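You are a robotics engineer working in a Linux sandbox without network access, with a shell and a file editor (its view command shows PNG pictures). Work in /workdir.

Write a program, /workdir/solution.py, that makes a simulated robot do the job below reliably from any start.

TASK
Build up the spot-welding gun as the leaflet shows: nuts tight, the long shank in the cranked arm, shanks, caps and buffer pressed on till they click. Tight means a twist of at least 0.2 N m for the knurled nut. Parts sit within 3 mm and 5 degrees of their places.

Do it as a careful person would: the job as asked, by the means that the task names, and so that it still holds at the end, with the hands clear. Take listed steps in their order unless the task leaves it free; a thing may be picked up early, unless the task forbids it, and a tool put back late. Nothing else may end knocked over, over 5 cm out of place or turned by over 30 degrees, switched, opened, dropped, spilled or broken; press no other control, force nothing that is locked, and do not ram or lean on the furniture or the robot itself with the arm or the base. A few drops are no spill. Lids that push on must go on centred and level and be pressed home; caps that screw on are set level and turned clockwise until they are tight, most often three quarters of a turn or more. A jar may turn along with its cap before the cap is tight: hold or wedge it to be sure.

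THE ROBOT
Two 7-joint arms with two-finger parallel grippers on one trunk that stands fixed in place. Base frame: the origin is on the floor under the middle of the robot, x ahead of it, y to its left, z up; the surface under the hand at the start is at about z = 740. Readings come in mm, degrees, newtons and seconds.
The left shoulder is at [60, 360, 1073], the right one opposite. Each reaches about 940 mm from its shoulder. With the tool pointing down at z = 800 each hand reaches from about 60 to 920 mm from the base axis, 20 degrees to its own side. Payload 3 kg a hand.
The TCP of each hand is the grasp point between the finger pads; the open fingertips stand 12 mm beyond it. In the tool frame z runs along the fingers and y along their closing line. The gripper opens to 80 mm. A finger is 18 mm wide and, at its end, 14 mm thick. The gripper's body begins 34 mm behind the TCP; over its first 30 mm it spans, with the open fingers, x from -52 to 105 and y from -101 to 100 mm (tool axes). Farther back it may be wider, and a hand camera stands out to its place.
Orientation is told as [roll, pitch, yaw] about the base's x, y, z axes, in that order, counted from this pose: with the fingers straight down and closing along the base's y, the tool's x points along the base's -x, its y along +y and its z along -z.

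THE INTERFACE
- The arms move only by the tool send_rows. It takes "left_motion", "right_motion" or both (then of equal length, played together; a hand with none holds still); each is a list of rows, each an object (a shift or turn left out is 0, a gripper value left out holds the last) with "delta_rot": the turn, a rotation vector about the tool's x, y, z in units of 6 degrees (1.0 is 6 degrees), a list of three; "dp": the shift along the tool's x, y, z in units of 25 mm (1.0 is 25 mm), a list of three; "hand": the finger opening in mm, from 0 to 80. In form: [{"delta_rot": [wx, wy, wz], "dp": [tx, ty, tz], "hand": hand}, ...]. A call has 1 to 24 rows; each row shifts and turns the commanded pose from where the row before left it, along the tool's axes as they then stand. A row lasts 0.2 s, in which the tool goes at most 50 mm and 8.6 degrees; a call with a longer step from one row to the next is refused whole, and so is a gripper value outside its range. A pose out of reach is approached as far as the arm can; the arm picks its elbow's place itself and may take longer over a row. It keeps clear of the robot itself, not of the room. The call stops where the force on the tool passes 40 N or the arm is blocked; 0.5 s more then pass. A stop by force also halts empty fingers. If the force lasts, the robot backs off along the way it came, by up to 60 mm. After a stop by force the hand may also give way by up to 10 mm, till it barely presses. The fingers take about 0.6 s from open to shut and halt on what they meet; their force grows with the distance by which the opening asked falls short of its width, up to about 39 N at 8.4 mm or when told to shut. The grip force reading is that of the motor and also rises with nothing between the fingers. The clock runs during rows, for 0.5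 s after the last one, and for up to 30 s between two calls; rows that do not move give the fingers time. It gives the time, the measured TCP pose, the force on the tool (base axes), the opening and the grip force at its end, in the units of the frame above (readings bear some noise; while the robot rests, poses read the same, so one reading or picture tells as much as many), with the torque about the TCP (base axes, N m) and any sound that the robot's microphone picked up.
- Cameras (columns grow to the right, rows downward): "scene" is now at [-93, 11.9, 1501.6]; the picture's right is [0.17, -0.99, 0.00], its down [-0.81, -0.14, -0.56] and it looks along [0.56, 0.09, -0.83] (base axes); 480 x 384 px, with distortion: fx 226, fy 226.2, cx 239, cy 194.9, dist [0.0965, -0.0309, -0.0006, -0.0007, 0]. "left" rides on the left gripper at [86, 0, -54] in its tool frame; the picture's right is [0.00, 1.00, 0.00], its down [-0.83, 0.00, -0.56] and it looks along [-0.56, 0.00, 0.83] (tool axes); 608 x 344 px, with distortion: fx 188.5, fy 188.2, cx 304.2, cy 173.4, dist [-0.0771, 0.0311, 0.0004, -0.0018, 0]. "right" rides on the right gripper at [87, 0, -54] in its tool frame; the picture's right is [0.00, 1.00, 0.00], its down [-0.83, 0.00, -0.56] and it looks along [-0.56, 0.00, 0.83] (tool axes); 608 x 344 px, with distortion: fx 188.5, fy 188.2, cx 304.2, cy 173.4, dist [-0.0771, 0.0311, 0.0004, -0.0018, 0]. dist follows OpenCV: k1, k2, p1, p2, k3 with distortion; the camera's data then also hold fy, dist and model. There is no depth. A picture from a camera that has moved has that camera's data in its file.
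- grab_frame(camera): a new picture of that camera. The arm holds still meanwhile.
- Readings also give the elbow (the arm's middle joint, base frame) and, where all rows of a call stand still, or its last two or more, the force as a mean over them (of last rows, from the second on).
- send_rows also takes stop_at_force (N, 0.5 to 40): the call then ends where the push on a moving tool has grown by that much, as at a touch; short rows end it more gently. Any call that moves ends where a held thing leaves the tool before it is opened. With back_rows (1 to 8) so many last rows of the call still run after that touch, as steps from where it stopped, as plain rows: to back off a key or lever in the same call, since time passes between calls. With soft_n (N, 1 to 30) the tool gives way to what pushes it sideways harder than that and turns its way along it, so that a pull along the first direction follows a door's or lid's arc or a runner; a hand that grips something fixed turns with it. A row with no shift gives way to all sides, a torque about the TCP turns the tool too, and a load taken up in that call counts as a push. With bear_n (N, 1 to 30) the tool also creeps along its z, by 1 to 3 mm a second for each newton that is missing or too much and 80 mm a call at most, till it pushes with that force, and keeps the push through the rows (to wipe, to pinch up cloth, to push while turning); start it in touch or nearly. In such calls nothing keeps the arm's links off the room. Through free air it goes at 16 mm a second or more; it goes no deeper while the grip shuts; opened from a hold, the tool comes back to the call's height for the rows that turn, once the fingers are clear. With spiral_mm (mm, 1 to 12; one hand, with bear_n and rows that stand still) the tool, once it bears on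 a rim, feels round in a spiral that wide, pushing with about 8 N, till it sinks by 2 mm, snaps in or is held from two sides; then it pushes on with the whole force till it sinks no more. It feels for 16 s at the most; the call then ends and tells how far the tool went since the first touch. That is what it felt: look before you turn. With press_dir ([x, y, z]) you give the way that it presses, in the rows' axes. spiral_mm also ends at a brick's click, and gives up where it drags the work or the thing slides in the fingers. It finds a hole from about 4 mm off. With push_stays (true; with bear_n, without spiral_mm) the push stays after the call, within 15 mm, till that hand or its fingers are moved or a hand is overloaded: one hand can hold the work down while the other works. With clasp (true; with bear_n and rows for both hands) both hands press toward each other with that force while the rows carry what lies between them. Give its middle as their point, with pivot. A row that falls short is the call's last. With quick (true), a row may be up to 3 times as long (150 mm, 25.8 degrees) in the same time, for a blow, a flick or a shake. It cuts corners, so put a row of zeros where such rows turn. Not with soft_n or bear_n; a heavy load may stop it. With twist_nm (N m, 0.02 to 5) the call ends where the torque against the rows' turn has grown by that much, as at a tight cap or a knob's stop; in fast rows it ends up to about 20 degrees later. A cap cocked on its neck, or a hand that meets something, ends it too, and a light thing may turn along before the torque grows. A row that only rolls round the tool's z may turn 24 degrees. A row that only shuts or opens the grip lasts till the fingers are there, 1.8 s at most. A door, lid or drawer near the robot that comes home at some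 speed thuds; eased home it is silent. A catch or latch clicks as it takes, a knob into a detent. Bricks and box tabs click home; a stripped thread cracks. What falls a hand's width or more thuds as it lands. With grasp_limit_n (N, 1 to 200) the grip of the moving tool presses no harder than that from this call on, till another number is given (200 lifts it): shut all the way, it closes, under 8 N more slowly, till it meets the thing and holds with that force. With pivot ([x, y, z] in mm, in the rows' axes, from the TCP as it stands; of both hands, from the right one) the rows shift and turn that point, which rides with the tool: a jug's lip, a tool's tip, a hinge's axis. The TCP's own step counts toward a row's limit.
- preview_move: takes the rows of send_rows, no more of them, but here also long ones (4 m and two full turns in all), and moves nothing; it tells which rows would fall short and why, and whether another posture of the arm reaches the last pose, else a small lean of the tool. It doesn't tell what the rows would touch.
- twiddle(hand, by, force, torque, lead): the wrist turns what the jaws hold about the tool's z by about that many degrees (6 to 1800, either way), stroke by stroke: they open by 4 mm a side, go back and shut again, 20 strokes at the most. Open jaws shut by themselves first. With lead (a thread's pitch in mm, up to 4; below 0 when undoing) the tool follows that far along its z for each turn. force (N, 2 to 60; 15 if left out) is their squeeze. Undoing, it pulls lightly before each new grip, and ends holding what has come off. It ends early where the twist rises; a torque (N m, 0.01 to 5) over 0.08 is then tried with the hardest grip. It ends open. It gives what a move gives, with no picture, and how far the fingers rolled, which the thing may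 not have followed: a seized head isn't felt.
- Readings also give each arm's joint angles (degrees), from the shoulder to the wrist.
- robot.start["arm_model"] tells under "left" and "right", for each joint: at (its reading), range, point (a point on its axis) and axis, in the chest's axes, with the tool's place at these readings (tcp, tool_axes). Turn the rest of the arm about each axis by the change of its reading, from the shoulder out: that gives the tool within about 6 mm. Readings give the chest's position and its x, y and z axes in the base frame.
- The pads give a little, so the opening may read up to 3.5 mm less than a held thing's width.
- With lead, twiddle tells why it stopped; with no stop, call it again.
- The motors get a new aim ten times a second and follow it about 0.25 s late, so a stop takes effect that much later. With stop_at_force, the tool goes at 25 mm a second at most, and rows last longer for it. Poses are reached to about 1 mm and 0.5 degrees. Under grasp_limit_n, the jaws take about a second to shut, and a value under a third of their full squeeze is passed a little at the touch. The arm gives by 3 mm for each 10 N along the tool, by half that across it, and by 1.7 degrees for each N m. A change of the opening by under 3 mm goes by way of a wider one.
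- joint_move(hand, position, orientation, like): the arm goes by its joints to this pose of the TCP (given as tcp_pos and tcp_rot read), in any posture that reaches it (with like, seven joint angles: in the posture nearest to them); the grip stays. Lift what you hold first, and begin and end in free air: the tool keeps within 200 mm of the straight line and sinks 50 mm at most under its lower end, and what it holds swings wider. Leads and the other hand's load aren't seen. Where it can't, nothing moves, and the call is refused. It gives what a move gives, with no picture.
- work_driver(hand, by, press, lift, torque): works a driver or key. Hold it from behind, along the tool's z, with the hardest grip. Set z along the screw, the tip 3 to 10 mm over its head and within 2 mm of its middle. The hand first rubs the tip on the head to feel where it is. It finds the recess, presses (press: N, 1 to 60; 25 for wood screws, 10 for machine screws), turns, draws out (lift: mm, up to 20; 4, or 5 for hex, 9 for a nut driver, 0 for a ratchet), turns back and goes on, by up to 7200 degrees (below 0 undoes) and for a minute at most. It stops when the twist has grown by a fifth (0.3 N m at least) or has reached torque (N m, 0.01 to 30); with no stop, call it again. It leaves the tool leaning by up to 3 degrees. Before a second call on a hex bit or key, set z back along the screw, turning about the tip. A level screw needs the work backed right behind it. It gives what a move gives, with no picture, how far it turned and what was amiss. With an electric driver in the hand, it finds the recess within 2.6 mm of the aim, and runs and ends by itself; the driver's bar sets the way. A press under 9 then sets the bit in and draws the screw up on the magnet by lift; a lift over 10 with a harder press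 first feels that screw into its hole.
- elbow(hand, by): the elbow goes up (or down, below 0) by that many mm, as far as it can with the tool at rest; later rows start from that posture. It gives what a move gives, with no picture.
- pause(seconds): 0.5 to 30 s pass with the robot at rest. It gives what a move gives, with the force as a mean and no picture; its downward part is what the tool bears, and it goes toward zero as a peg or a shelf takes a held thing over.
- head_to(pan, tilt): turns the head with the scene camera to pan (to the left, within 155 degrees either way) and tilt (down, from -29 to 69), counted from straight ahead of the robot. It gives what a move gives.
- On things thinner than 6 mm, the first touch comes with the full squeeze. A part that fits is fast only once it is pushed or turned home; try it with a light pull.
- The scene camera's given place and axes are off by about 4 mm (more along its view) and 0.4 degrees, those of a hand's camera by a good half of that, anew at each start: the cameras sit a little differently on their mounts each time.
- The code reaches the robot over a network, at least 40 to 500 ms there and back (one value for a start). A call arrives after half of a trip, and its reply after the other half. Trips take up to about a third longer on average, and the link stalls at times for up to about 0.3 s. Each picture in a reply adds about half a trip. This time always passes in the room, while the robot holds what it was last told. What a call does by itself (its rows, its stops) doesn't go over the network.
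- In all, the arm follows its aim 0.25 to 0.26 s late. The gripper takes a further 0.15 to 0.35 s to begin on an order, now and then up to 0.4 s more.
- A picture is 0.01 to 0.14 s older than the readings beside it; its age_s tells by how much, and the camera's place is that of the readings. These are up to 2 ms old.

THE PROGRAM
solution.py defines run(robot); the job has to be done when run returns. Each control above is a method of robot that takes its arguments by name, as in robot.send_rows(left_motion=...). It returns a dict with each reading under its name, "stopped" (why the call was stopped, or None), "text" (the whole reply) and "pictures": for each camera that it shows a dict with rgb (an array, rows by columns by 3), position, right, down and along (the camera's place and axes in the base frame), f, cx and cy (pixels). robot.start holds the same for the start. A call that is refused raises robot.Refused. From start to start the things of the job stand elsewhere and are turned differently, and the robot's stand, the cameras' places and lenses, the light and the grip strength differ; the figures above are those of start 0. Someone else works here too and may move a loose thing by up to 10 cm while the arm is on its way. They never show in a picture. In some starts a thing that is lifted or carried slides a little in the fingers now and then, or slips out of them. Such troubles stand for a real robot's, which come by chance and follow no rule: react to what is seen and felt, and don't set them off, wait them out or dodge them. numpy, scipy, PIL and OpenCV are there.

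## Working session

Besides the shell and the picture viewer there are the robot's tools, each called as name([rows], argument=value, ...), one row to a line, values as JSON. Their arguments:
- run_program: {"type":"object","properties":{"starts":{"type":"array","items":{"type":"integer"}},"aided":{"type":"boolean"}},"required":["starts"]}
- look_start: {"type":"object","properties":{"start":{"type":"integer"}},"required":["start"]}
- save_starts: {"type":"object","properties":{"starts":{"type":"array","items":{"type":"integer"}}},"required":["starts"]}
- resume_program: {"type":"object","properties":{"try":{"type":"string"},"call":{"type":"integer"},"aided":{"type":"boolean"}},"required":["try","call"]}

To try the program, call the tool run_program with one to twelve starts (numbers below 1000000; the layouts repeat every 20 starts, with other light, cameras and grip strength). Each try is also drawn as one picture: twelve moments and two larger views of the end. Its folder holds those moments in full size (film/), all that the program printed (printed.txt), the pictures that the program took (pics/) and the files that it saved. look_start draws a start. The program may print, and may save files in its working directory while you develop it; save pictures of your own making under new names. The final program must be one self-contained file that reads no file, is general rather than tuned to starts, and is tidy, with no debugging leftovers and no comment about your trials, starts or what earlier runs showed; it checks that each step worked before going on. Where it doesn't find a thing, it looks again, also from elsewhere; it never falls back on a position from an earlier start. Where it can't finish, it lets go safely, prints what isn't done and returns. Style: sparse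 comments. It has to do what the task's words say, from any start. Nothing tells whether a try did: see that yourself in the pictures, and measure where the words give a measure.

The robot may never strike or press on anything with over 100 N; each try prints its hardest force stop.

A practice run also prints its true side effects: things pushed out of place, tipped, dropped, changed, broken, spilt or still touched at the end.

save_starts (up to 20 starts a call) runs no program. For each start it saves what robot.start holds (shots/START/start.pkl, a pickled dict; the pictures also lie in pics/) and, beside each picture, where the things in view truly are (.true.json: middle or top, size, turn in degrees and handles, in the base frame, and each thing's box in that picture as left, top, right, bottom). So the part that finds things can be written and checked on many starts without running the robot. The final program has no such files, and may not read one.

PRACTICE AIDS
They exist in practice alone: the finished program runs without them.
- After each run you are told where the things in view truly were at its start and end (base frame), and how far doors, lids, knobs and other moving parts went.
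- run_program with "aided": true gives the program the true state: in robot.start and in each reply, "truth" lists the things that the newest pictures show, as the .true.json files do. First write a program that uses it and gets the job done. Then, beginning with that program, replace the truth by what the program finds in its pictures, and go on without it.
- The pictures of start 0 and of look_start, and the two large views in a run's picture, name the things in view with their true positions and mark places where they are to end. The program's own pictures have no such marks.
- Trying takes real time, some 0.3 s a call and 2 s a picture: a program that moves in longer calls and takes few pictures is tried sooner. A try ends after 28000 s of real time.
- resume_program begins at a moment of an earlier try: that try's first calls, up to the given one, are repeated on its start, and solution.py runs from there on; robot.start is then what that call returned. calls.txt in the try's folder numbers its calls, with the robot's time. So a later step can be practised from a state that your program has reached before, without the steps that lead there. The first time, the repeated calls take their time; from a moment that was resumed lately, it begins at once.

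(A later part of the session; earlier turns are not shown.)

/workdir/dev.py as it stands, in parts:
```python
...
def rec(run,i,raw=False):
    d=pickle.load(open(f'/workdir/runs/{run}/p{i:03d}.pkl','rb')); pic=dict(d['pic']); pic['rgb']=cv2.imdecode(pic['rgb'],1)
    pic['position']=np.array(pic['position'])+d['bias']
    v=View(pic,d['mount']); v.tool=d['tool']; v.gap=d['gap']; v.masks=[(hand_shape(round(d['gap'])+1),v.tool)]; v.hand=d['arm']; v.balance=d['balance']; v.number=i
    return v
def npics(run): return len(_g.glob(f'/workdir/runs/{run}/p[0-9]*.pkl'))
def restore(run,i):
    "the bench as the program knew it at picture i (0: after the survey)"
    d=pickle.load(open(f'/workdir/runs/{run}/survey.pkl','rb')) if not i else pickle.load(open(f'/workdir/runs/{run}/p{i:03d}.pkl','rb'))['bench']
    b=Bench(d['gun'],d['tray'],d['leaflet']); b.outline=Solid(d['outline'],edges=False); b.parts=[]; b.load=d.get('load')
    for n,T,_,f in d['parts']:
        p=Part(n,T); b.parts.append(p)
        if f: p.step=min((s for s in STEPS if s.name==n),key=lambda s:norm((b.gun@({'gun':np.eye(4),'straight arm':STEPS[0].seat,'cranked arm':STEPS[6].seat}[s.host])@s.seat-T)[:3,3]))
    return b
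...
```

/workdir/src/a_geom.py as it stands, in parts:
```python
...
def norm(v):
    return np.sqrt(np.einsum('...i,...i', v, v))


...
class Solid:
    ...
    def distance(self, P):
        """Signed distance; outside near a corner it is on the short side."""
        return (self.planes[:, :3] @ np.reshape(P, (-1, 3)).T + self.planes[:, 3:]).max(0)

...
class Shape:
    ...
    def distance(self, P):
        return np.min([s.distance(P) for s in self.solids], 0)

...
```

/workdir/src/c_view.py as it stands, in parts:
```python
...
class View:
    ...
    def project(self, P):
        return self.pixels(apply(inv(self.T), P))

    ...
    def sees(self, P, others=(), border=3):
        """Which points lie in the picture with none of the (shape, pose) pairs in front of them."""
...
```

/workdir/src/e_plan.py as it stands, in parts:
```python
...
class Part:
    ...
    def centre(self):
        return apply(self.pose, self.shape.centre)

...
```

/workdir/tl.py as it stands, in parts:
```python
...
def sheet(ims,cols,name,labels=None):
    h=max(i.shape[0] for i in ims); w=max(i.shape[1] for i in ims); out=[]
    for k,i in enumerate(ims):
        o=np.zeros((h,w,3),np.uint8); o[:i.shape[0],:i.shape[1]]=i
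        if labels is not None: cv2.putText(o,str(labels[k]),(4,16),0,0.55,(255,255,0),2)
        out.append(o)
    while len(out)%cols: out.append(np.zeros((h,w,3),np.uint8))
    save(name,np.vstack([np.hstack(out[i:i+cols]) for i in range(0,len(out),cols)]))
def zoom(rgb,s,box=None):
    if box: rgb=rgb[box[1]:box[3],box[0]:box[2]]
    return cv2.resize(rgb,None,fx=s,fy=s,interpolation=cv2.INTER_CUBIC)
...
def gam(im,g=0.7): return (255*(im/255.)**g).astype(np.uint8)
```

```bash
cd /workdir && cat dev.py lg.py replay.py; cat hook.py
```

```text
import glob as _g,pickle,json,sys,time
for _f in sorted(_g.glob('/workdir/src/[a-y]_*.py')): exec(compile(open(_f).read(),_f,'exec'))
from tl import load,save,sheet,zoom,gam,pk,grid
np.set_printoptions(precision=2,suppress=True,linewidth=170)
def overlay(view,items,s=4,box=None,others=(),g=0.7,pad=14):
    pts=[]
    for shape,T in items:
        idx=seen_edges(view,shape,T,others,5000); pts.append(view.project(apply(T,shape.P[idx])))
    allp=np.vstack(pts)
    if box is None:
        if not len(allp): return np.zeros((10,10,3),np.uint8)
        box=np.r_[np.maximum(allp.min(0)-pad,0),np.minimum(allp.max(0)+pad,view.size)].astype(int)
    im=gam(zoom(np.clip(view.img,0,255).astype(np.uint8),s,list(box)),g)
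    for k,uv in enumerate(pts):
        for p in (uv-box[:2]+.5)*s-.5: cv2.circle(im,(int(p[0]*8),int(p[1]*8)),8,[(0,255,0),(0,255,255),(255,0,255),(255,255,0)][k%4],-1,cv2.LINE_AA,3)
    return im
def lastrun(): return sorted(_g.glob('/workdir/runs/0*'))[-1].split('/')[-1]
def kept(run,i):
    tag,d,gap,items=pk(run,i); v=View.__new__(View); v.__dict__.update(d); v.img=v.img.astype(np.float32)
    v.masks=[(hand_shape(round(gap)+1),v.tool)]; return tag,v,items
def show(run,ids=None,cols=4,s=3,box=(224,130,384,290),name='v/a.png'):
    ids=ids or range(1,1+len(_g.glob(f'/workdir/runs/{run}/p[0-9]*.pkl'))); ims=[];lab=[]
    for i in ids:
        tag,v,items=kept(run,i); ims.append(overlay(v,[(SHAPES[n],T) for n,T in items],s,np.array(box))); lab.append(f'{i} {tag}')
    sheet(ims,cols,name,lab)
class FakeArm:
    def __init__(s,n): s.name=n; s.mount=np.eye(4); s.bias=np.zeros(3); s.balance=None
def rec(run,i,raw=False):
    d=pickle.load(open(f'/workdir/runs/{run}/p{i:03d}.pkl','rb')); pic=dict(d['pic']); pic['rgb']=cv2.imdecode(pic['rgb'],1)
    pic['position']=np.array(pic['position'])+d['bias']
    v=View(pic,d['mount']); v.tool=d['tool']; v.gap=d['gap']; v.masks=[(hand_shape(round(d['gap'])+1),v.tool)]; v.hand=d['arm']; v.balance=d['balance']; v.number=i
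    return v
def npics(run): return len(_g.glob(f'/workdir/runs/{run}/p[0-9]*.pkl'))
def restore(run,i):
    "the bench as the program knew it at picture i (0: after the survey)"
    d=pickle.load(open(f'/workdir/runs/{run}/survey.pkl','rb')) if not i else pickle.load(open(f'/workdir/runs/{run}/p{i:03d}.pkl','rb'))['bench']
    b=Bench(d['gun'],d['tray'],d['leaflet']); b.outline=Solid(d['outline'],edges=False); b.parts=[]; b.load=d.get('load')
    for n,T,_,f in d['parts']:
        p=Part(n,T); b.parts.append(p)
        if f: p.step=min((s for s in STEPS if s.name==n),key=lambda s:norm((b.gun@({'gun':np.eye(4),'straight arm':STEPS[0].seat,'cranked arm':STEPS[6].seat}[s.host])@s.seat-T)[:3,3]))
    return b
def shots(run,ids,s=3,cols=4,box=None,name='v/a.png',g=0.7,size=(160,140),plain=False):
    "crops with the poses that the program fitted"
    I=pickle.load(open(f'/workdir/runs/{run}/items.pkl','rb')); ims=[]
    for i in ids:
        v=rec(run,i); it=I.get(i,[])[-2:]
        if it: v.T=it[-1][2]
        c=v.project(apply(it[-1][1],SHAPES[it[-1][0]].centre)) if it else v.size/2
        lo=np.clip(c-np.array(size)/2,0,v.size-size).astype(int); bx=np.array(box) if box else np.r_[lo,lo+size]
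        ims.append(overlay(v,[(SHAPES[n],T) for n,T,_ in it],s,bx,g=g) if it and not plain else gam(zoom(np.clip(v.img,0,255).astype(np.uint8),s,list(bx)),g))
    sheet(ims,cols,name,[str(i) for i in ids])
"python lg.py RUNPREFIX [a] : trouble lines only;  python lg.py RUN STEP [v] : one step in full"
import sys,glob,re
fs=sorted(glob.glob(f'/workdir/runs/{sys.argv[1]}*/log.txt'))
for f in fs:
    L=open(f).read().split('\n'); step=None; shown=None; a=sys.argv[2:]
    if a and a[0][0].isdigit():
        ks=[int(x) for x in a[0].split(',')]
        for l in L:
            if l.startswith('STEP'): step=int(l.split()[1])
            if step in ks and (not l.startswith('    ') or a[1:]==['v'] and l[4]=='[' or a[1:]==['i'] and l[4]=='.'):
                l=re.sub(r"the force on the tool changed by as much as was asked[^\"]*","touch",l).replace("; the commanded pose is now the measured one","")
                print(re.sub(r"'stopped': .stopped in ","",l)[:330])
        continue
    print('==',f.split('/')[-2])
    tb=False
    for l in L:
        if l.startswith('STEP'): step=l
        tb=(tb or l.startswith('Traceback')) and not l.startswith('END')
        if tb: continue
        if l.startswith((' !','SURVEY','END')) or (l.startswith(' choose') and ' fit ' not in l) or (a and not l.startswith(('    ','STEP'))):
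            if step!=shown and not l.startswith('END'): print(step); shown=step
            print(l[:230])
    if any(l.startswith('Traceback') for l in L): print('\n'.join([l for l in L if l.strip()][-8:-1]))
    if not any(l.startswith('END') for l in L): print('... at',step)
"replays the survey of a recorded try through the present code"
from tr import *
import glob,dev
class Rep:
    Refused=Exception
    def __init__(s,run):
        s.run=run; s.k=int(run.split('start')[1]); s.start=pickle.load(open(f'shots/{s.k%20}/start.pkl','rb')); s.i=0
    def send_rows(s,**k): return {**s.start,'stopped':None}
    def elbow(s,**k): return s.send_rows()
    def grab_frame(s,camera): return {'pictures':{'scene':pickle.load(open(glob.glob(f'runs/{s.run}/scene*.pkl')[0],'rb'))}}
def tour(self,arm,looks):
    r=self.robot; out=[]
    for i in range(1,min(npics(r.run),r.n)+1):
        d=pickle.load(open(f'runs/{r.run}/p{i:03d}.pkl','rb'))
        if d['arm']==arm.name: v=rec(r.run,i); v.arm=arm; out.append(v)
    return out
Job.tour=tour
for run in sys.argv[1:]:
    r=Rep(run); r.n=20; j=Job(r); j.survey(); b=j.bench
    pickle.dump(dict(gun=b.gun,tray=b.tray,leaflet=b.leaflet,outline=b.outline.points,parts=[(p.name,p.pose,getattr(p,'quality',0),p.fitted) for p in b.parts],arms={a.name:(a.mount,a.bias,a.balance) for a in j.arms}),open(f'runs/{run}/survey.pkl','wb'))

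import pickle,time,traceback,sys
np.set_printoptions(precision=1,suppress=True,linewidth=170)
LOG=open('log.txt','w'); T0=time.time(); SP=[None]; ITEMS={}; QUIET=[0]
def log(*a): print(*a,file=LOG,flush=True)
def r1(v): return str(np.round(np.asarray(v,float),1).tolist()).replace(', ',' ')
class Spy:
    def __init__(s,r): s.r=r; s.start=r.start; s.Refused=r.Refused; s.n=0; s.pics=0; s.clock=0; SP[0]=s
    def __getattr__(s,name):
        def f(**k):
            if s.clock>LIMIT[0]: raise TooLong()
            o=getattr(s.r,name)(**k); s.n+=1
            if name!='grab_frame':
                h=k.get('hand') or ('left' if 'left_motion' in k else 'right'); s.clock=o['clock']
                extra={a:str(b)[:200] for a,b in o.items() if not a.startswith(('left','right','chest','head','text','pictures','clock','stops so','truth','stopped in','arm_model')) and b}
                extra.update({a:str(b)[:200] for a,b in o.items() if a.startswith(('the left','the right')) and b})
                log(f"    [{s.n}] {h[0]} {name if name!='send_rows' else len(k[h+'_motion'])} {({a:b for a,b in k.items() if 'motion' not in a and a not in('hand','press_dir')}) or ''} t{o['clock']} {o[h+'_tcp_pos']} r{o[h+'_tcp_rot']} F{o[h+'_force']} M{o[h+'_moment']} gap {o[h+'_finger_gap']} gf {o[h+'_gripper_force']} q{[round(q) for q in o[h+'_joint angles']]} {extra or ''}".replace(', ',' '))
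            else: s.last=o['pictures'][k['camera']]; s.truth=o.get('truth') or []; s.truth=s.truth.get('things',[]) if isinstance(s.truth,dict) else s.truth
            if name=='grab_frame' and k['camera']=='scene': pickle.dump(s.last,open(f'scene{s.n}.pkl','wb'))
            return o
        return f
_look=Arm.look
def look(self):
    v=_look(self); r=self.robot; r.pics+=1; v.number=r.pics; log(f'    [{r.n}] pic {r.pics} {self.name}')
    pic=dict(r.last); pic['rgb']=cv2.imencode('.jpg',np.asarray(pic['rgb'],np.uint8),[1,97,cv2.IMWRITE_JPEG_SAMPLING_FACTOR,cv2.IMWRITE_JPEG_SAMPLING_FACTOR_444])[1]
    b=ST[0].bench
    pickle.dump(dict(truth=r.truth,pic=pic,arm=self.name,tool=v.tool,gap=self.gap,mount=self.mount,bias=self.bias.copy(),balance=self.balance,bench=state(ST[0]) if b.outline else None),open(f'p{r.pics:03d}.pkl','wb'))
    return v
Arm.look=look
ST=[None]
def state(st): return dict(gun=st.bench.gun,tray=st.bench.tray,leaflet=st.bench.leaflet,outline=st.bench.outline.points,parts=[(p.name,p.pose,0,p.step is not None) for p in st.bench.parts],arms={a.name:(a.mount,a.bias,a.balance) for a in st.arms},load={a.name:(a.load.part.name,a.load.held) for a in st.arms if a.load})
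def wrap_(owner,name,before=None,after=None,quiet=False):
    f=getattr(owner,name) if owner else globals()[name]
    def g(*a,**k):
        c=before(*a,**k) if before else None
        QUIET[0]+=quiet
        try: o=f(*a,**k)
        finally: QUIET[0]-=quiet
        if after: after(o,c,*a,**k)
        return o
    if owner: setattr(owner,name,g)
    else: globals()[name]=g
def desc(g): return '%s%d/%d y%d'%(g.arm.name[0].upper(),np.degrees(np.arcsin(g.tool[2,0])),np.degrees(np.arcsin(g.tool[2,1])),heading(g.tool[:3,1])-90)
def tru(name,T):
    c=apply(T,SHAPES[name].centre); w=name.split()
    ts=[t for t in getattr(SP[0],'truth',[]) if 'centre' in t and all(x in t['name'].split() for x in w)]
    if not ts: return ''
    t=min(ts,key=lambda t:norm(t['centre']-c)); return ' <T%s t%d%s>'%(r1(t['centre']-c),t.get('tilt',0),'' if name in ROUND else ' y%.0f'%wrap(t['yaw']-heading(T[:3,0]),180))
def pd(p): return '%s %s t%d'%(p.name,r1(p.centre),angle_between(p.pose[:3,2],Z))+tru(p.name,p.pose)
def keep(views,name,T):
    for v in views: ITEMS.setdefault(v.number,[]).append((name,T,v.T))
    pickle.dump(ITEMS,open('items.pkl','wb'))
def _sv(o,c,st): pickle.dump(state(st),open('survey.pkl','wb')); log('SURVEY gun',r1(st.bench.gun[:3,3]),'missing',st.missing(),'cpu',round(time.process_time()))
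wrap_(Station,'survey',lambda st:ST.__setitem__(0,st),_sv,True)
wrap_(None,'build',lambda st,s:log(f'STEP {[x is s for x in STEPS].index(True)} {s.name} t{SP[0].clock} pic{SP[0].pics}'))
wrap_(None,'choose',lambda *a:time.process_time(),lambda o,c,*a:a[2] and log(' choose %.1f'%o[0],o[1] and o[1][0],o[1] and (desc(o[1][1])+' '+pd(o[1][1].part) if o[1][0]!='drag' else '%s %s %s '%(o[1][2].name,r1(o[1][4][:2]),o[1][5])+pd(o[1][1])),'%.0fs'%(time.process_time()-c)))
def _rf(o,c,views,name,T,doubt):
    if not QUIET[0]: keep(views,name,o[0]); log('  %s p%d q%.2f off'%(sys._getframe(2).f_code.co_name,views[0].number,o[1]),r1(apply(o[0],SHAPES[name].centre)-apply(T,SHAPES[name].centre)),'%.1f'%rotvec(o[0]@inv(T))[2],tru(name,o[0]))
wrap_(None,'refined',None,_rf)
wrap_(Station,'review',lambda st,*a:list(st.bench.parts),lambda o,c,st,views,*a:log(' !review',len(views),'last p%d'%(views[-1].number if views else 0),'forgot',[pd(p) for p in c if p not in st.bench.parts],'found',[pd(p) for p in st.bench.parts if p not in c],'missing',st.missing()),True)
wrap_(Station,'search',lambda st,n,p:log(' !search',n,r1(p)))
wrap_(Station,'travel',None,lambda o,c,st,a,g,*x:o or log(' !travel failed',a.name,r1(g[:3,3]),r1(a.pose[:3,3]),a.reply['stopped']))
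def _rg(o,c,st,vs,name):
    if name!='gun' and vs:
        v=vs[-1]; hp=st.bench.fitted(name).pose; h=inv(st.bench.gun)@hp; keep([v],name,hp)
        log('  register p%d'%v.number,'host %s %.1f'%(r1(h[:3,3]),heading(h[:3,0])),tru(name,hp))
wrap_(Station,'register',None,_rg)
wrap_(Station,'unwind',lambda st,a:log(' !unwind',a.name,r1(a.joints)))
def _ch(o,c,st,v,g):
    d=inv(c)@g.held; keep([v],g.part.name,v.tool@g.held); m=norm(apply(g.held,g.part.shape.centre)-apply(c,g.part.shape.centre))
    log(' !hold' if o<.45 or m>2.5 else '  hold','p%d'%v.number,'%.2f/%.2f'%(o,g.quality),r1(apply(g.held,g.part.shape.centre)-apply(c,g.part.shape.centre)),r1(rotvec(g.held@inv(c))),tru(g.part.name,v.tool@g.held))
wrap_(None,'check_hold',lambda st,v,g:g.held,_ch)
wrap_(None,'take',None,lambda o,c,st,g:log('  take gap %.1f/%.1f q%.2f'%(g.arm.gap,g.width,g.quality),tru(g.part.name,g.part.pose)) if o else log(' !take failed'))
wrap_(None,'bring',None,lambda o,c,st,a,s:o[0] is None and log(' !bring failed gap',a.gap))
def _po(o,c,a,s,pose,drop,firm,lift):
    e=(inv(pose)@a.pose@a.load.held)[:3,3]
    log('  push' if o and not PECK else ' !push' if o else ' !push failed','calls',SP[0].n-c,'at',r1(e),'drop',drop,'misses',' '.join(PECK),a.sounds,'pitch %.0f'%angle_between(a.pose[:3,2],-Z)); PECK.clear(); POSE[0]=None
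PECK=[]; POSE=[None]
def _pb(a,s,pose,*x): POSE[0]=pose; return SP[0].n
wrap_(None,'push_on',_pb,_po)
wrap_(None,'next_spot',None,lambda o,c,centre,m:PECK.append(r1(m[-1])))
def _in(o,c,a,*offs):
    if POSE[0] is not None and a.load: log('    . at',r1((inv(POSE[0])@a.pose@a.load.held)[:3,3]),'F',r1(o@POSE[0][:3,:3]),a.sounds or '')
REST=[0]
wrap_(Arm,'inch',None,_in)
def _hs(o,c,views,shape,seat,top):
    name=next(n for n in SHAPES if SHAPES[n] is shape)
    if not QUIET[0]: keep(views,name,o[1]); log('  seen' if len(views)==1 else ' !seen',[v.number for v in views],'h%.1f q%.2f'%((inv(seat)@o[1])[2,3],o[0]),tru(name,seat))
wrap_(None,'height_seen',None,_hs)
wrap_(None,'lies_true',lambda *a:SP[0].n,lambda o,c,st,a,s,p:log(' !not true' if not o else '  true',r1((inv(st.bench.seat(s))@a.load.part.pose)[:3,3])) if not o or swings_away(s) else 0)
wrap_(None,'press_down',None,lambda o,c,st,p,f:log(' !press',p.name,st.sounds))
GAPS=[]
wrap_(Arm,'squeeze',None,lambda o,c,a,f,*x:GAPS.append('%d:%.1f%s'%(f,a.gap,a.reply.get('heard') and '*' or '')))
wrap_(None,'pinch',lambda *a:GAPS.clear(),lambda o,c,st,p,s:log('  pinch' if o else ' !pinch failed',' '.join(GAPS),st.sounds))
wrap_(None,'lift_tip',None,lambda o,c,a,s,b,h:GAPS.append('^%.1f%s'%(h,a.reply.get('heard') and '*' or '')))
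wrap_(None,'hub_error',None,lambda o,c,st,v:log('  hub p%d'%v.number,r1((inv(o[0])@st.bench.fitted('cranked arm').pose)[:2,3]),'%.1f'%heading((inv(o[0])@st.bench.fitted('cranked arm').pose)[:3,0])))
wrap_(None,'weighs_too_much',None,lambda o,c,a:o and log(' !heavy',a.force))
LIMIT=[3000]
class TooLong(Exception): pass
wrap_(None,'slide',None,lambda o,c,a,m,p:log('  slid',r1(o),'of',r1(m)))
wrap_(None,'check_pin',lambda st:log('STEP 20 check'))
wrap_(Arm,'raise_elbow',lambda a:log('  elbow sag %.0f'%a.elbow_sag))
wrap_(None,'swing_crank',lambda st,*a:SP[0].n,lambda o,c,st,*a:log('  swing calls',SP[0].n-c))
wrap_(None,'reseat',lambda *a:GAPS.clear(),lambda o,c,st,p:log(' !reseat',p.name,' '.join(GAPS),st.sounds))
wrap_(None,'make_fast',None,lambda o,c,st,a,p,s:log('  fast' if o else ' !not fast',st.sounds))
TURN=[]
def _rt(o,c,a,yaw,pace=23,**k):
    if k: TURN.append('%d%s'%(c-a.polar(a.pose)[2],('' if o else '*')+('' if pace>3 else '#%.2f'%a.reply[a.name+'_moment'][2])))
wrap_(None,'roll_to',lambda a,*x,**k:a.polar(a.aim)[2],_rt)
wrap_(None,'tighten',lambda *a:TURN.clear(),lambda o,c,*a:log('  tighten' if o else ' !tighten failed',o and o.name,sum(int(t.split('*')[0].split('#')[0]) for t in TURN),' '.join(TURN[-4:]),len(TURN)))
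wrap_(None,'set_down',lambda *a:log(' !set_down'))
_run=run
def run(robot):
    r=Spy(robot)
    try: _run(r)
    except TooLong: log(' !TOO LONG'); print('too long')
    except Exception: log(traceback.format_exc()); print(traceback.format_exc()[-600:])
    log(*s)
```

```bash
cd /workdir && cat src/c_view.py src/d_arm.py; python lg.py 019_start71 a | head -40
```

```text
# ---------------------------------------------------------------- pictures and model fitting

PAINTS = [None, 'bench', 'steel', 'white', 'silver', 'grey', 'black', 'copper', 'brass', 'red', 'green']


@functools.cache
def lens_rays(size, f, c, dist):
    """The direction of every second pixel, in the camera's frame."""
    uv = np.stack(np.meshgrid(np.arange(0.5, size[0], 2), np.arange(0.5, size[1], 2)), -1).reshape(-1, 1, 2)
    K = np.array([[f[0], 0, c[0]], [0, f[1], c[1]], [0, 0, 1]])
    xy = cv2.undistortPointsIter(uv, K, np.array(dist), None, None, (3, 30, 1e-6))[:, 0]
    return unit(np.c_[xy, np.ones(len(xy))])


class View:
    """A picture with its camera. `mount` corrects the camera's given pose."""

    def __init__(self, pic, mount=None, masks=()):
        self.img = cv2.GaussianBlur(np.asarray(pic['rgb'], np.float32), (0, 0), 0.6)
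        self.size = np.array(self.img.shape[1::-1])
        self.f = np.array([pic['f'], pic.get('fy', pic['f'])], float)
        self.c = np.array([pic['cx'], pic['cy']], float)
        self.dist = np.array(pic.get('dist', np.zeros(5)), float)
        u, _, v = np.linalg.svd(np.array([pic['right'], pic['down'], pic['along']], float).T)
        self.given = shift(pic['position'])
        self.given[:3, :3] = u @ v
        self.T = self.given if mount is None else self.given @ mount
        self.masks = list(masks)
        self.balance = self.depth = self.expected = None

    @property
    def eye(self):
        return self.T[:3, 3]

    def pixels(self, C):
        """Pixels of points given in the camera's frame."""
        depth = np.maximum(C[..., 2], 0.2 * norm(C))
        k1, k2, p1, p2, k3 = self.dist.tolist()
        x, y = C[..., 0] / depth, C[..., 1] / depth
        r2 = np.minimum(x * x + y * y, 4.5)
        g = 1 + r2 * (k1 + r2 * (k2 + r2 * k3)) + 2 * (p1 * y + p2 * x)
        return np.stack([(x * g + p2 * r2) * self.f[0] + self.c[0], (y * g + p1 * r2) * self.f[1] + self.c[1]], -1)

    def project(self, P):
        return self.pixels(apply(inv(self.T), P))

    def expect(self, things):
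        """Draws the known things, to tell for each pixel how far off they are and of what paint."""
        rays = lens_rays(*map(tuple, (self.size, self.f, self.c, self.dist)))
        depth = (BENCH_LEVEL - self.eye[2]) / np.minimum(rays @ self.T[2, :3], -0.01)
        paint = np.full(len(rays), PAINTS.index('bench'), np.uint8)
        for shape, T in self.masks + list(things):
            seat = inv(T) @ self.T
            to_centre = apply(inv(seat), shape.centre)
            near = np.flatnonzero(rays @ to_centre > np.sqrt(max(to_centre @ to_centre - shape.radius ** 2, 0))
                                  - 1e3 * (norm(to_centre) < shape.radius))
            turned = rays[near] @ seat[:3, :3].T
            for solid in shape.solids:
                entry = solid.entry(seat[:3, 3], turned)
                paint[near[entry < depth[near]]] = PAINTS.index(solid.paint)
                depth[near] = np.minimum(depth[near], entry)
        self.depth, self.expected = (cv2.resize(a.reshape(self.size[1] // 2, -1), self.size, interpolation=cv2.INTER_NEAREST)
                                     for a in (depth.astype(np.float32), paint))
        return self

    def window(self, low, high):
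        cut = np.s_[low[1]:high[1], low[0]:high[0]]
        return SimpleNamespace(img=self.img[cut], depth=self.depth[cut], expected=self.expected[cut], balance=self.balance)

    def sample(self, uv, img=None):
        uv = np.asarray(uv, np.float32)
        img = self.img if img is None else img
        count = uv.size // 2
        flat = np.resize(uv, (count // 1024 + 1, min(count + 1, 1024), 2))
        out = cv2.remap(img, flat, None, cv2.INTER_LINEAR, borderMode=cv2.BORDER_REPLICATE)
        return out.reshape((-1,) + img.shape[2:])[:count].reshape(uv.shape[:-1] + img.shape[2:])

    def holds(self, uv, border=3):
        inside = (uv > border) & (uv < self.size - 1 - border)
        return inside[..., 0] & inside[..., 1]

    def sees(self, P, others=(), border=3):
        """Which points lie in the picture with none of the (shape, pose) pairs in front of them."""
        uv = self.project(P)
        ok = self.holds(uv, border) & ((P - self.eye) @ self.T[:3, 2] > 10)
        if self.depth is not None:
            ok &= norm(P - self.eye) < self.sample(uv, self.depth) + 4
        for shape, T in list(others) + (self.masks if self.depth is None else []):
            if ok.any():
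                back = inv(T)
                ok[ok] = ~shape.blocks(apply(back, self.eye), apply(back, P[ok]))
        return ok

    def edge_profiles(self, P, T, reach):
        """Colour contrast across the model's edges, at half-pixel steps out to +-reach."""
        uv = self.project(P)
        along = unit(self.project(P + 0.2 * T) - uv)
        across = along[:, ::-1] * (1, -1)
        steps = np.arange(-2 * reach - 2, 2 * reach + 3) / 2
        line = uv[:, None] + steps[:, None] * across[:, None]
        colour = np.mean([self.sample(line + k * along[:, None]) for k in (-1, 0, 1)], 0)
        slope = norm(colour[:, 2:] - colour[:, :-2])
        return uv, across, steps[1:-1], slope, slope / (norm(colour.mean(1))[:, None] + 40)

    def find_edges(self, P, T, reach):
        """For each model edge point: the pixel of the likeliest picture edge, its normal and a weight."""
        uv, across, steps, slope, contrast = self.edge_profiles(P, T, reach)
        peak = (slope[:, 1:-1] >= slope[:, :-2]) & (slope[:, 1:-1] > slope[:, 2:])
        strength = contrast[:, 1:-1] / (contrast[:, 1:-1] + 0.12) * peak
        k = (strength * np.exp(-0.5 * (steps[1:-1] / reach) ** 2)).argmax(1)
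        i = np.arange(len(P))
        a, b, c = slope[i, k], slope[i, k + 1], slope[i, k + 2]
        offset = steps[k + 1] + 0.25 * np.clip((a - c) / np.minimum(a - 2 * b + c, -1e-6), -1, 1)
        return uv + offset[:, None] * across, across, np.maximum(strength[i, k] - 0.1, 0)


def seen_edges(view, shape, T, others=(), most=350):
    index = shape.visible_edges(apply(inv(T), view.eye))
    index = index[view.sees(apply(T, shape.P[index]), others)]
    return index[np.linspace(0, len(index) - 1, min(most, len(index))).astype(int)]


def align(scene, spread, reaches, others=()):
    """Fits parameters so that model edges fall on picture edges.

    scene(x) lists (view, camera pose, shape, pose); spread is the prior's width for each parameter.
    """
    x = np.zeros(len(spread))
    prior = np.diag(1 / np.asarray(spread, float) ** 2)
    for reach in reaches:
        found = []
        for view, camera, shape, T in scene(x):
            view.T = camera
            index = seen_edges(view, shape, T, others)
            edges = len(index) and view.find_edges(apply(T, shape.P[index]), shape.T[index] @ T[:3, :3].T, reach)
            found.append((index, edges))
        if sum(len(index) for index, _ in found) < 10:
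            break

        def misfit(x):
            return np.concatenate([((view.pixels(apply(inv(camera) @ T, shape.P[index])) - e[0]) * e[1]).sum(1)
                                   for (view, camera, shape, T), (index, e) in zip(scene(x), found) if e])

        weight = np.concatenate([e[2] for _, e in found if e])
        r = misfit(x)
        J = np.transpose([(misfit(x + 0.01 * d) - r) / 0.01 for d in np.eye(len(x))])
        step = np.zeros(len(x))
        for _ in range(6):
            w = weight / (1 + ((r + J @ step) / (0.3 * reach)) ** 2)
            step = -np.linalg.solve(J.T @ (J * w[:, None]) + prior, J.T @ (w * r) + prior @ x)
        x = x + step
    return x


def fit(views, shape, T, spread, reaches=(4, 3, 2, 1.5, 1.5), others=(), about=None):
    """Refines a pose. spread: the doubt in x, y, z and in the turns about them; 0 keeps one fixed."""
    spread = np.asarray(spread, float)
    free = np.flatnonzero(spread)
    frame = shift(apply(T, shape.centre)) if about is None else about
    local = inv(frame) @ T

    def posed(x):
        v = np.zeros(6)
        v[free] = x
        return frame @ twist(v) @ local

    return posed(align(lambda x: [(v, v.T, shape, posed(x)) for v in views], spread[free], reaches, others))


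def edge_score(views, shape, T, others=()):
    """The share of the model's edges that the pictures confirm, and how many were in sight."""
    hits = []
    for view in views:
        index = seen_edges(view, shape, T, others)
        if len(index):
            P = apply(T, shape.P[index])
            uv, across, weight = view.find_edges(P, shape.T[index] @ T[:3, :3].T, 2)
            hits.append(np.minimum(weight / 0.25, 1) * np.exp(-(norm(uv - view.project(P)) / 0.9) ** 2))
    return (np.concatenate(hits).mean(), sum(map(len, hits))) if hits else (0.0, 0)


# ---------------------------------------------------------------- the arms

DOWN = turn(Y, 180)
FULL_GRIP = 200
CAMERA = np.array([86.0, 0, -54])
SIGHT = np.array([-0.37, 0, 0.93])


def tool_pose(position, yaw=0, pitch=0, roll=0):
    return shift(position) @ turn(Z, yaw) @ turn(X, roll) @ turn(Y, pitch) @ DOWN


@functools.cache
def hand_shape(gap):
    return Shape(finger_solids(gap) + HAND_BODY[:1])


@functools.cache
def hand_bulk(gap):
    return Bulk([(s, np.eye(4)) for s in (finger_solids(gap) if gap is not None else []) + HAND_BODY])


def eased(pose, step):
    """Poses along a way, slow at both ends and at most a step or 8 degrees apart."""
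    probe = [pose(t) for t in np.linspace(0, 1, 9)]
    steps = [inv(a) @ b for a, b in zip(probe, probe[1:])]
    n = int(8 * max(max(norm(s[:3, 3]) / step, norm(rotvec(s)) / 8) for s in steps)) + 1
    shares = np.cumsum([0.5] + [1] * (n - 1) + [0.5]) / n if n > 1 else [1]
    return [pose(t) for t in shares]


def straight(A, B, step):
    return eased(lambda t: between(A, B, t), step)


class Arm:
    def __init__(self, robot, name, sounds):
        self.robot, self.name, self.sounds = robot, name, sounds
        self.side = 1 if name == 'left' else -1
        self.shoulder = np.array(robot.start['chest position']) + (60, 360 * self.side, 0)
        self.mount, self.bias = np.eye(4), np.zeros(3)
        self.offsets = []
        self.balance = None
        self.parked = False
        self.load = None
        self.mishaps = []
        self.note(robot.start)
        self.aim, self.rest = self.pose, self.force

    def note(self, reply):
        self.reply = reply
        self.pose = shift(reply[self.name + '_tcp_pos'] + self.bias)
        self.pose[:3, :3] = Rotation.from_euler('xyz', reply[self.name + '_tcp_rot'], degrees=True).as_matrix() @ DOWN[:3, :3]
        self.gap = reply[self.name + '_finger_gap']
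        self.force = np.array(reply[self.name + '_force'])
        self.joints = np.array(reply[self.name + '_joint angles'])
        self.sounds += re.findall('snap|pop', str(reply.get('heard')))
        return reply

    @property
    def lost_load(self):
        return self.load is not None and self.gap < self.load.width - 5

    @property
    def elbow_sag(self):
        """How far the elbow has swung out of the upright plane through shoulder and wrist."""
        normal = unit(np.cross(Z, apply(self.pose, -207 * Z) - self.shoulder))
        return abs((self.reply[self.name + '_elbow'] - self.shoulder) @ normal)

    def rebase(self, offset, views):
        """Shifts this arm's readings, so that both arms agree on where things are."""
        self.bias = self.bias + offset
        self.aim, self.pose = shift(offset) @ self.aim, shift(offset) @ self.pose
        for view in views:
            view.T, view.tool = shift(offset) @ view.T, shift(offset) @ view.tool
            view.masks = [(shape, view.tool) for shape, _ in view.masks]

    def call(self, control, **arguments):
        self.note(getattr(self.robot, control)(hand=self.name, **arguments))
        self.aim = self.pose
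        return self.reply

    def raise_elbow(self):
        with contextlib.suppress(self.robot.Refused):
            self.call('elbow', by=200)

    def posture(self, T):
        """With the elbow up: the wrist's distance from the shoulder, its level part, and the hand's bend and roll."""
        ahead, side, axis = T[:3, :3].T
        flange = T[:3, 3] - 207 * axis - self.shoulder
        forearm, rounds = flange * (1, 1, 0), []
        for _ in range(3):
            back = forearm @ axis * axis - forearm
            back /= math.hypot(*back, 1e-6)
            x, y, z = (flange + 88 * back).tolist()
            distance, level = math.hypot(x, y, z), math.hypot(x, y, 1e-6)
            d = min(max(distance, 70), 719)
            dip = math.acos((d * d + 392.8 ** 2 - 326.6 ** 2) / (2 * d * 392.8)) + 0.211 - math.atan2(z, level)
            forearm = np.array([math.cos(dip) * x / level, math.cos(dip) * y / level, -math.sin(dip)])
            rounds.append((level, math.degrees(-forearm @ back)))
        return distance, *rounds[0], wrap(math.degrees(math.atan2(side @ back, ahead @ back)) + 45 * self.side) - 45 * self.side

    def strain(self, T):
        """0 for an easy pose, up to 1 at the limits of the arm; above 1 it is out of reach."""
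        distance, level, bend, roll = self.posture(T)
        return max(0, (distance - 622) / 93, (290 - level) / 72, (8 - bend) / 22, (abs(roll + 45 * self.side) - 110) / 38)

    def awkwardness(self, T):
        """A cost for a rolled wrist, and for poses like those in which something went wrong before."""
        alike = sum(norm(T[:3, 3] - M[:3, 3]) < 20 and np.trace(T[:3, :3].T @ M[:3, :3]) > 2.8 for M in self.mishaps)
        return 0.3 * (self.posture(T)[3] / 90) ** 2 + 3 * alike

    def polar(self, T):
        """Radius and heading from the shoulder, and the hand's yaw, counted so that the wrist can follow it."""
        d = T[:3, 3] - self.shoulder
        yaw = heading(T[:3, 1]) - 90
        return np.array([norm(d[:2]), heading(d), heading(d) + wrap(yaw - heading(d) + 45 * self.side) - 45 * self.side])

    def arc(self, A, B, inward=0):
        """The tool's poses on a swing about the shoulder, as a function of the share of the way."""
        a, b = self.polar(A), self.polar(B)
        A0, B0 = turn(Z, -a[2]) @ A, turn(Z, -b[2]) @ B

        def pose(t):
            radius, bearing, yaw = a + t * (b - a) - (inward * np.sin(np.pi * t), 0, 0)
            T = turn(Z, yaw) @ between(A0, B0, t)
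            T[:2, 3] = apply(turn(Z, bearing), radius * X)[:2] + self.shoulder[:2]
            return T
        return pose

    def send(self, path, gap=None, **options):
        """Plays one row for each tool pose of the path, and tells whether the hand followed to the end."""
        for i in range(0, len(path), 24):
            rows = []
            for T in path[i:i + 24]:
                step = inv(self.aim) @ T
                rows.append({'dp': (step[:3, 3] / 25).round(5).tolist(), 'delta_rot': (rotvec(step) / 6).round(5).tolist()})
                if gap is not None:
                    rows[-1]['hand'] = float(np.clip(gap, 0, 80))
                self.aim = T
            self.note(self.robot.send_rows(**{self.name + '_motion': rows}, **options))
            if self.reply['stopped'] or apart(self.aim, self.pose) > 16:
                self.aim = self.pose
                return False
        # Rows are relative, so the reckoned command has to be kept near the readings.
        if 'twist_nm' not in options:
            self.aim = between(self.aim, self.pose, 1 if apart(self.aim, self.pose) > 5 else 0.35)
        return True

    def line(self, goal, step=30, gap=None, **options):
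        return self.send(straight(self.aim, goal, step), gap, **options)

    def nudge(self, offset, **options):
        return self.line(shift(offset) @ self.aim, **options)

    def inch(self, *offsets):
        """Makes a short step for each offset, rests, and gives the mean force at rest, less the tare."""
        path = [shift(offset) @ self.aim for offset in np.cumsum(offsets or [0 * Z], 0)]
        self.send(path + 2 * path[-1:])
        return self.force - self.rest

    def tare(self):
        self.inch()
        self.rest = self.force

    def ease(self, within=2):
        """Gives way till it hardly pushes."""
        for _ in range(6):
            if norm(self.force - self.rest) > within:
                self.inch(np.clip(0.17 * (self.force - self.rest), -3, 3))

    def press(self, offset, force):
        """Creeps by the offset, giving way sideways. Tells whether it met that force, or a click, on the way."""
        goal, direction, heard = self.pose[:3, 3] + offset, unit(offset), len(self.sounds)
        push, aside = 0, 0 * Z
        for _ in range(30):
            left = (goal - self.pose[:3, 3]) @ direction
            if left < 0.4:
                break
            felt = self.inch(min(left, 0.7 if push > 1.5 else 1.3) * direction + 0.12 * aside * (norm(aside) > 1.5))
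            push = -felt @ direction
            aside = felt + push * direction
            if push > force or self.sounds[heard:]:
                return True
        return False

    def squeeze(self, force, gap=0):
        self.send([self.aim] * 5, gap, grasp_limit_n=force)

    def release(self, gap):
        """Opens from a light squeeze, and only then allows the full grip again."""
        self.grip(gap)
        self.send([self.aim], gap, grasp_limit_n=FULL_GRIP)

    def feel(self, offset, force=5, pace=3):
        """Goes by the offset or up to a touch, and tells how much of the way is left. A touch has to recur to count."""
        goal = shift(offset) @ self.aim
        for _ in range(4):
            before = self.pose[:3, 3]
            if self.line(goal, pace, stop_at_force=force):
                return 0
            left = (goal[:3, 3] - self.pose[:3, 3]) @ unit(np.asarray(offset, float))
            if left < 1.5 or norm(self.pose[:3, 3] - before) < 2:
                break
        return left

    def settle(self, goal, within=0.4, point=(0, 0, 0), axis=Z):
        """Steps on until the readings, not only the command, put the tool's point at the goal across the axis."""
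        for _ in range(6):
            error, angle = apply(goal, point) - apply(self.pose, point), rotvec(goal @ inv(self.pose))
            if norm(error - 0.7 * (error @ axis) * axis) < within and norm(angle) < within:
                break
            self.line(shift(0.7 * error) @ turned_about(self.aim, apply(self.aim, point), angle, 0.7))

    def grip(self, gap):
        for _ in range(3):
            if self.send([self.aim] * 2, gap) or self.gap > gap - 2 > 0:
                break

    def look(self):
        pic = self.robot.grab_frame(camera=self.name)['pictures'][self.name]
        view = View({**pic, 'position': pic['position'] + self.bias}, self.mount)
        self.offsets.append(inv(view.given) @ self.pose)
        # The camera's place is steadier than the tool's reading, so the tool's pose is taken from it.
        offset = shift(np.median([T[:3, 3] for T in self.offsets], 0))
        offset[:3, :3] = Rotation.from_matrix([T[:3, :3] for T in self.offsets]).mean().as_matrix()
        view.tool = view.given @ offset
        view.masks = [(hand_shape(round(self.gap) + 1), view.tool)]
        view.arm, view.balance = self, self.balance
        return view
== 019_start71
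  elbow sag 103
  elbow sag 78
  elbow sag 88
SURVEY gun [496.6 139.5 739.1] missing ['clamp plate'] cpu 65
STEP 0 straight arm t95.0 pic20
 choose 0.0 fit R0/0 y88 straight arm [263.5 242.8 749.7] t0 <T[-0.5 0.2 0.3] t0 y0> 0s
  approach p21 q0.87 off [-0.1 -0.1 -0.1] -0.1  <T[-0.4 0.3 0.4] t0 y0>
  take gap 15.2/16.0 q0.84  <T[-0.9 0.3 0.5] t0 y0>
  elbow sag 72
  hold p23 0.92/0.84 [0.1 0.0 -0.0] [-0.1 -0.4 -0.0]  <T[-0.2 0.2 0.2] t0 y0>
  push calls 24 at [-0.4 -0.6 0.5] drop 0 misses  [] pitch 0
  hold p24 0.95/0.84 [0.1 0.1 0.0] [-0.3 -0.4 -0.0]  <T[-0.2 0.9 0.3] t0 y-0>
  seen [25] h0.2 q0.84  <T[-0.7 0.6 0.9] t0 y0>
  fast []
STEP 1 clamp plate t192.8 pic25
 !search clamp plate [442.5 -181.8 739.1]
 !review 3 last p28 forgot [] found [] missing ['clamp plate']
 !review 8 last p33 forgot [] found [] missing ['clamp plate']
 !review 26 last p51 forgot [] found [] missing ['clamp plate']
  elbow sag 86
  elbow sag 114
  elbow sag 99
  elbow sag 97
 !review 44 last p69 forgot [] found [] missing ['clamp plate']
END calls 194 pics 69 sim 425.7 real 804 cpu 136 MB 350
```

```bash
cd /workdir && export OMP_NUM_THREADS=1 PYTHONPATH=.:$PYTHONPATH && cat > y1.py <<'E'
from dev import *
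run='019_start71'
b=restore(run,0)
print([(p.name,p.centre.round()) for p in b.parts])
c=np.array([311,253,745.])
ims=[];lab=[]
for i in range(1,npics(run)+1):
    v=rec(run,i)
    if v.sees(c[None])[0] and norm(v.eye-c)<400:
        uv=v.project(c); lo=np.clip(uv-(70,60),0,v.size-(140,120)).astype(int)
        ims.append(gam(zoom(np.clip(v.img,0,255).astype(np.uint8),3,list(np.r_[lo,lo+(140,120)])),0.7)); lab.append('%d d%d'%(i,norm(v.eye-c)))
print(lab)
sheet(ims[:12],4,'v/a.png',lab[:12])
print(b.outline.distance(c[None]), b.outline.points[:,:2].round())
E
python y1.py
```

```text
[('side plate', array([298.,  37., 745.])), ('straight arm', array([264., 243., 750.])), ('shunt', array([464., 458., 747.])), ('cranked arm', array([287., 478., 760.])), ('nut', array([ 276., -131.,  747.])), ('sleeve', array([ 468., -224.,  762.])), ('large bush', array([348., -30., 751.])), ('pin', array([547., -56., 759.])), ('nut', array([247., -87., 747.])), ('nut', array([ 383., -324.,  747.])), ('nut', array([ 313., -188.,  747.])), ('long shank', array([ 387., -155.,  756.])), ('short shank', array([ 380., -108.,  756.])), ('buffer', array([ 568., -349.,  749.])), ('small bush', array([ 523., -313.,  747.])), ('washer', array([ 510., -115.,  757.])), ('nut', array([280., -29., 747.])), ('cap', array([ 381., -252.,  755.])), ('cap', array([ 383., -205.,  755.]))]
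['1 d399', '11 d344', '13 d231', '15 d319', '19 d261', '20 d235', '21 d165', '22 d137', '23 d234', '24 d188', '25 d208', '37 d262', '38 d239', '39 d234', '41 d321', '48 d351', '55 d253', '56 d243', '57 d239', '59 d307', '67 d315']
[-91.] [[ 220. -448.]
 [ 220.  800.]
 [ 236. -488.]
 [ 876. -488.]
 [ 932. -432.]
 [ 932.  800.]
 [ 220. -448.]
 [ 220.  800.]
 [ 236. -488.]
 [ 876. -488.]
 [ 932. -432.]
 [ 932.  800.]]
```

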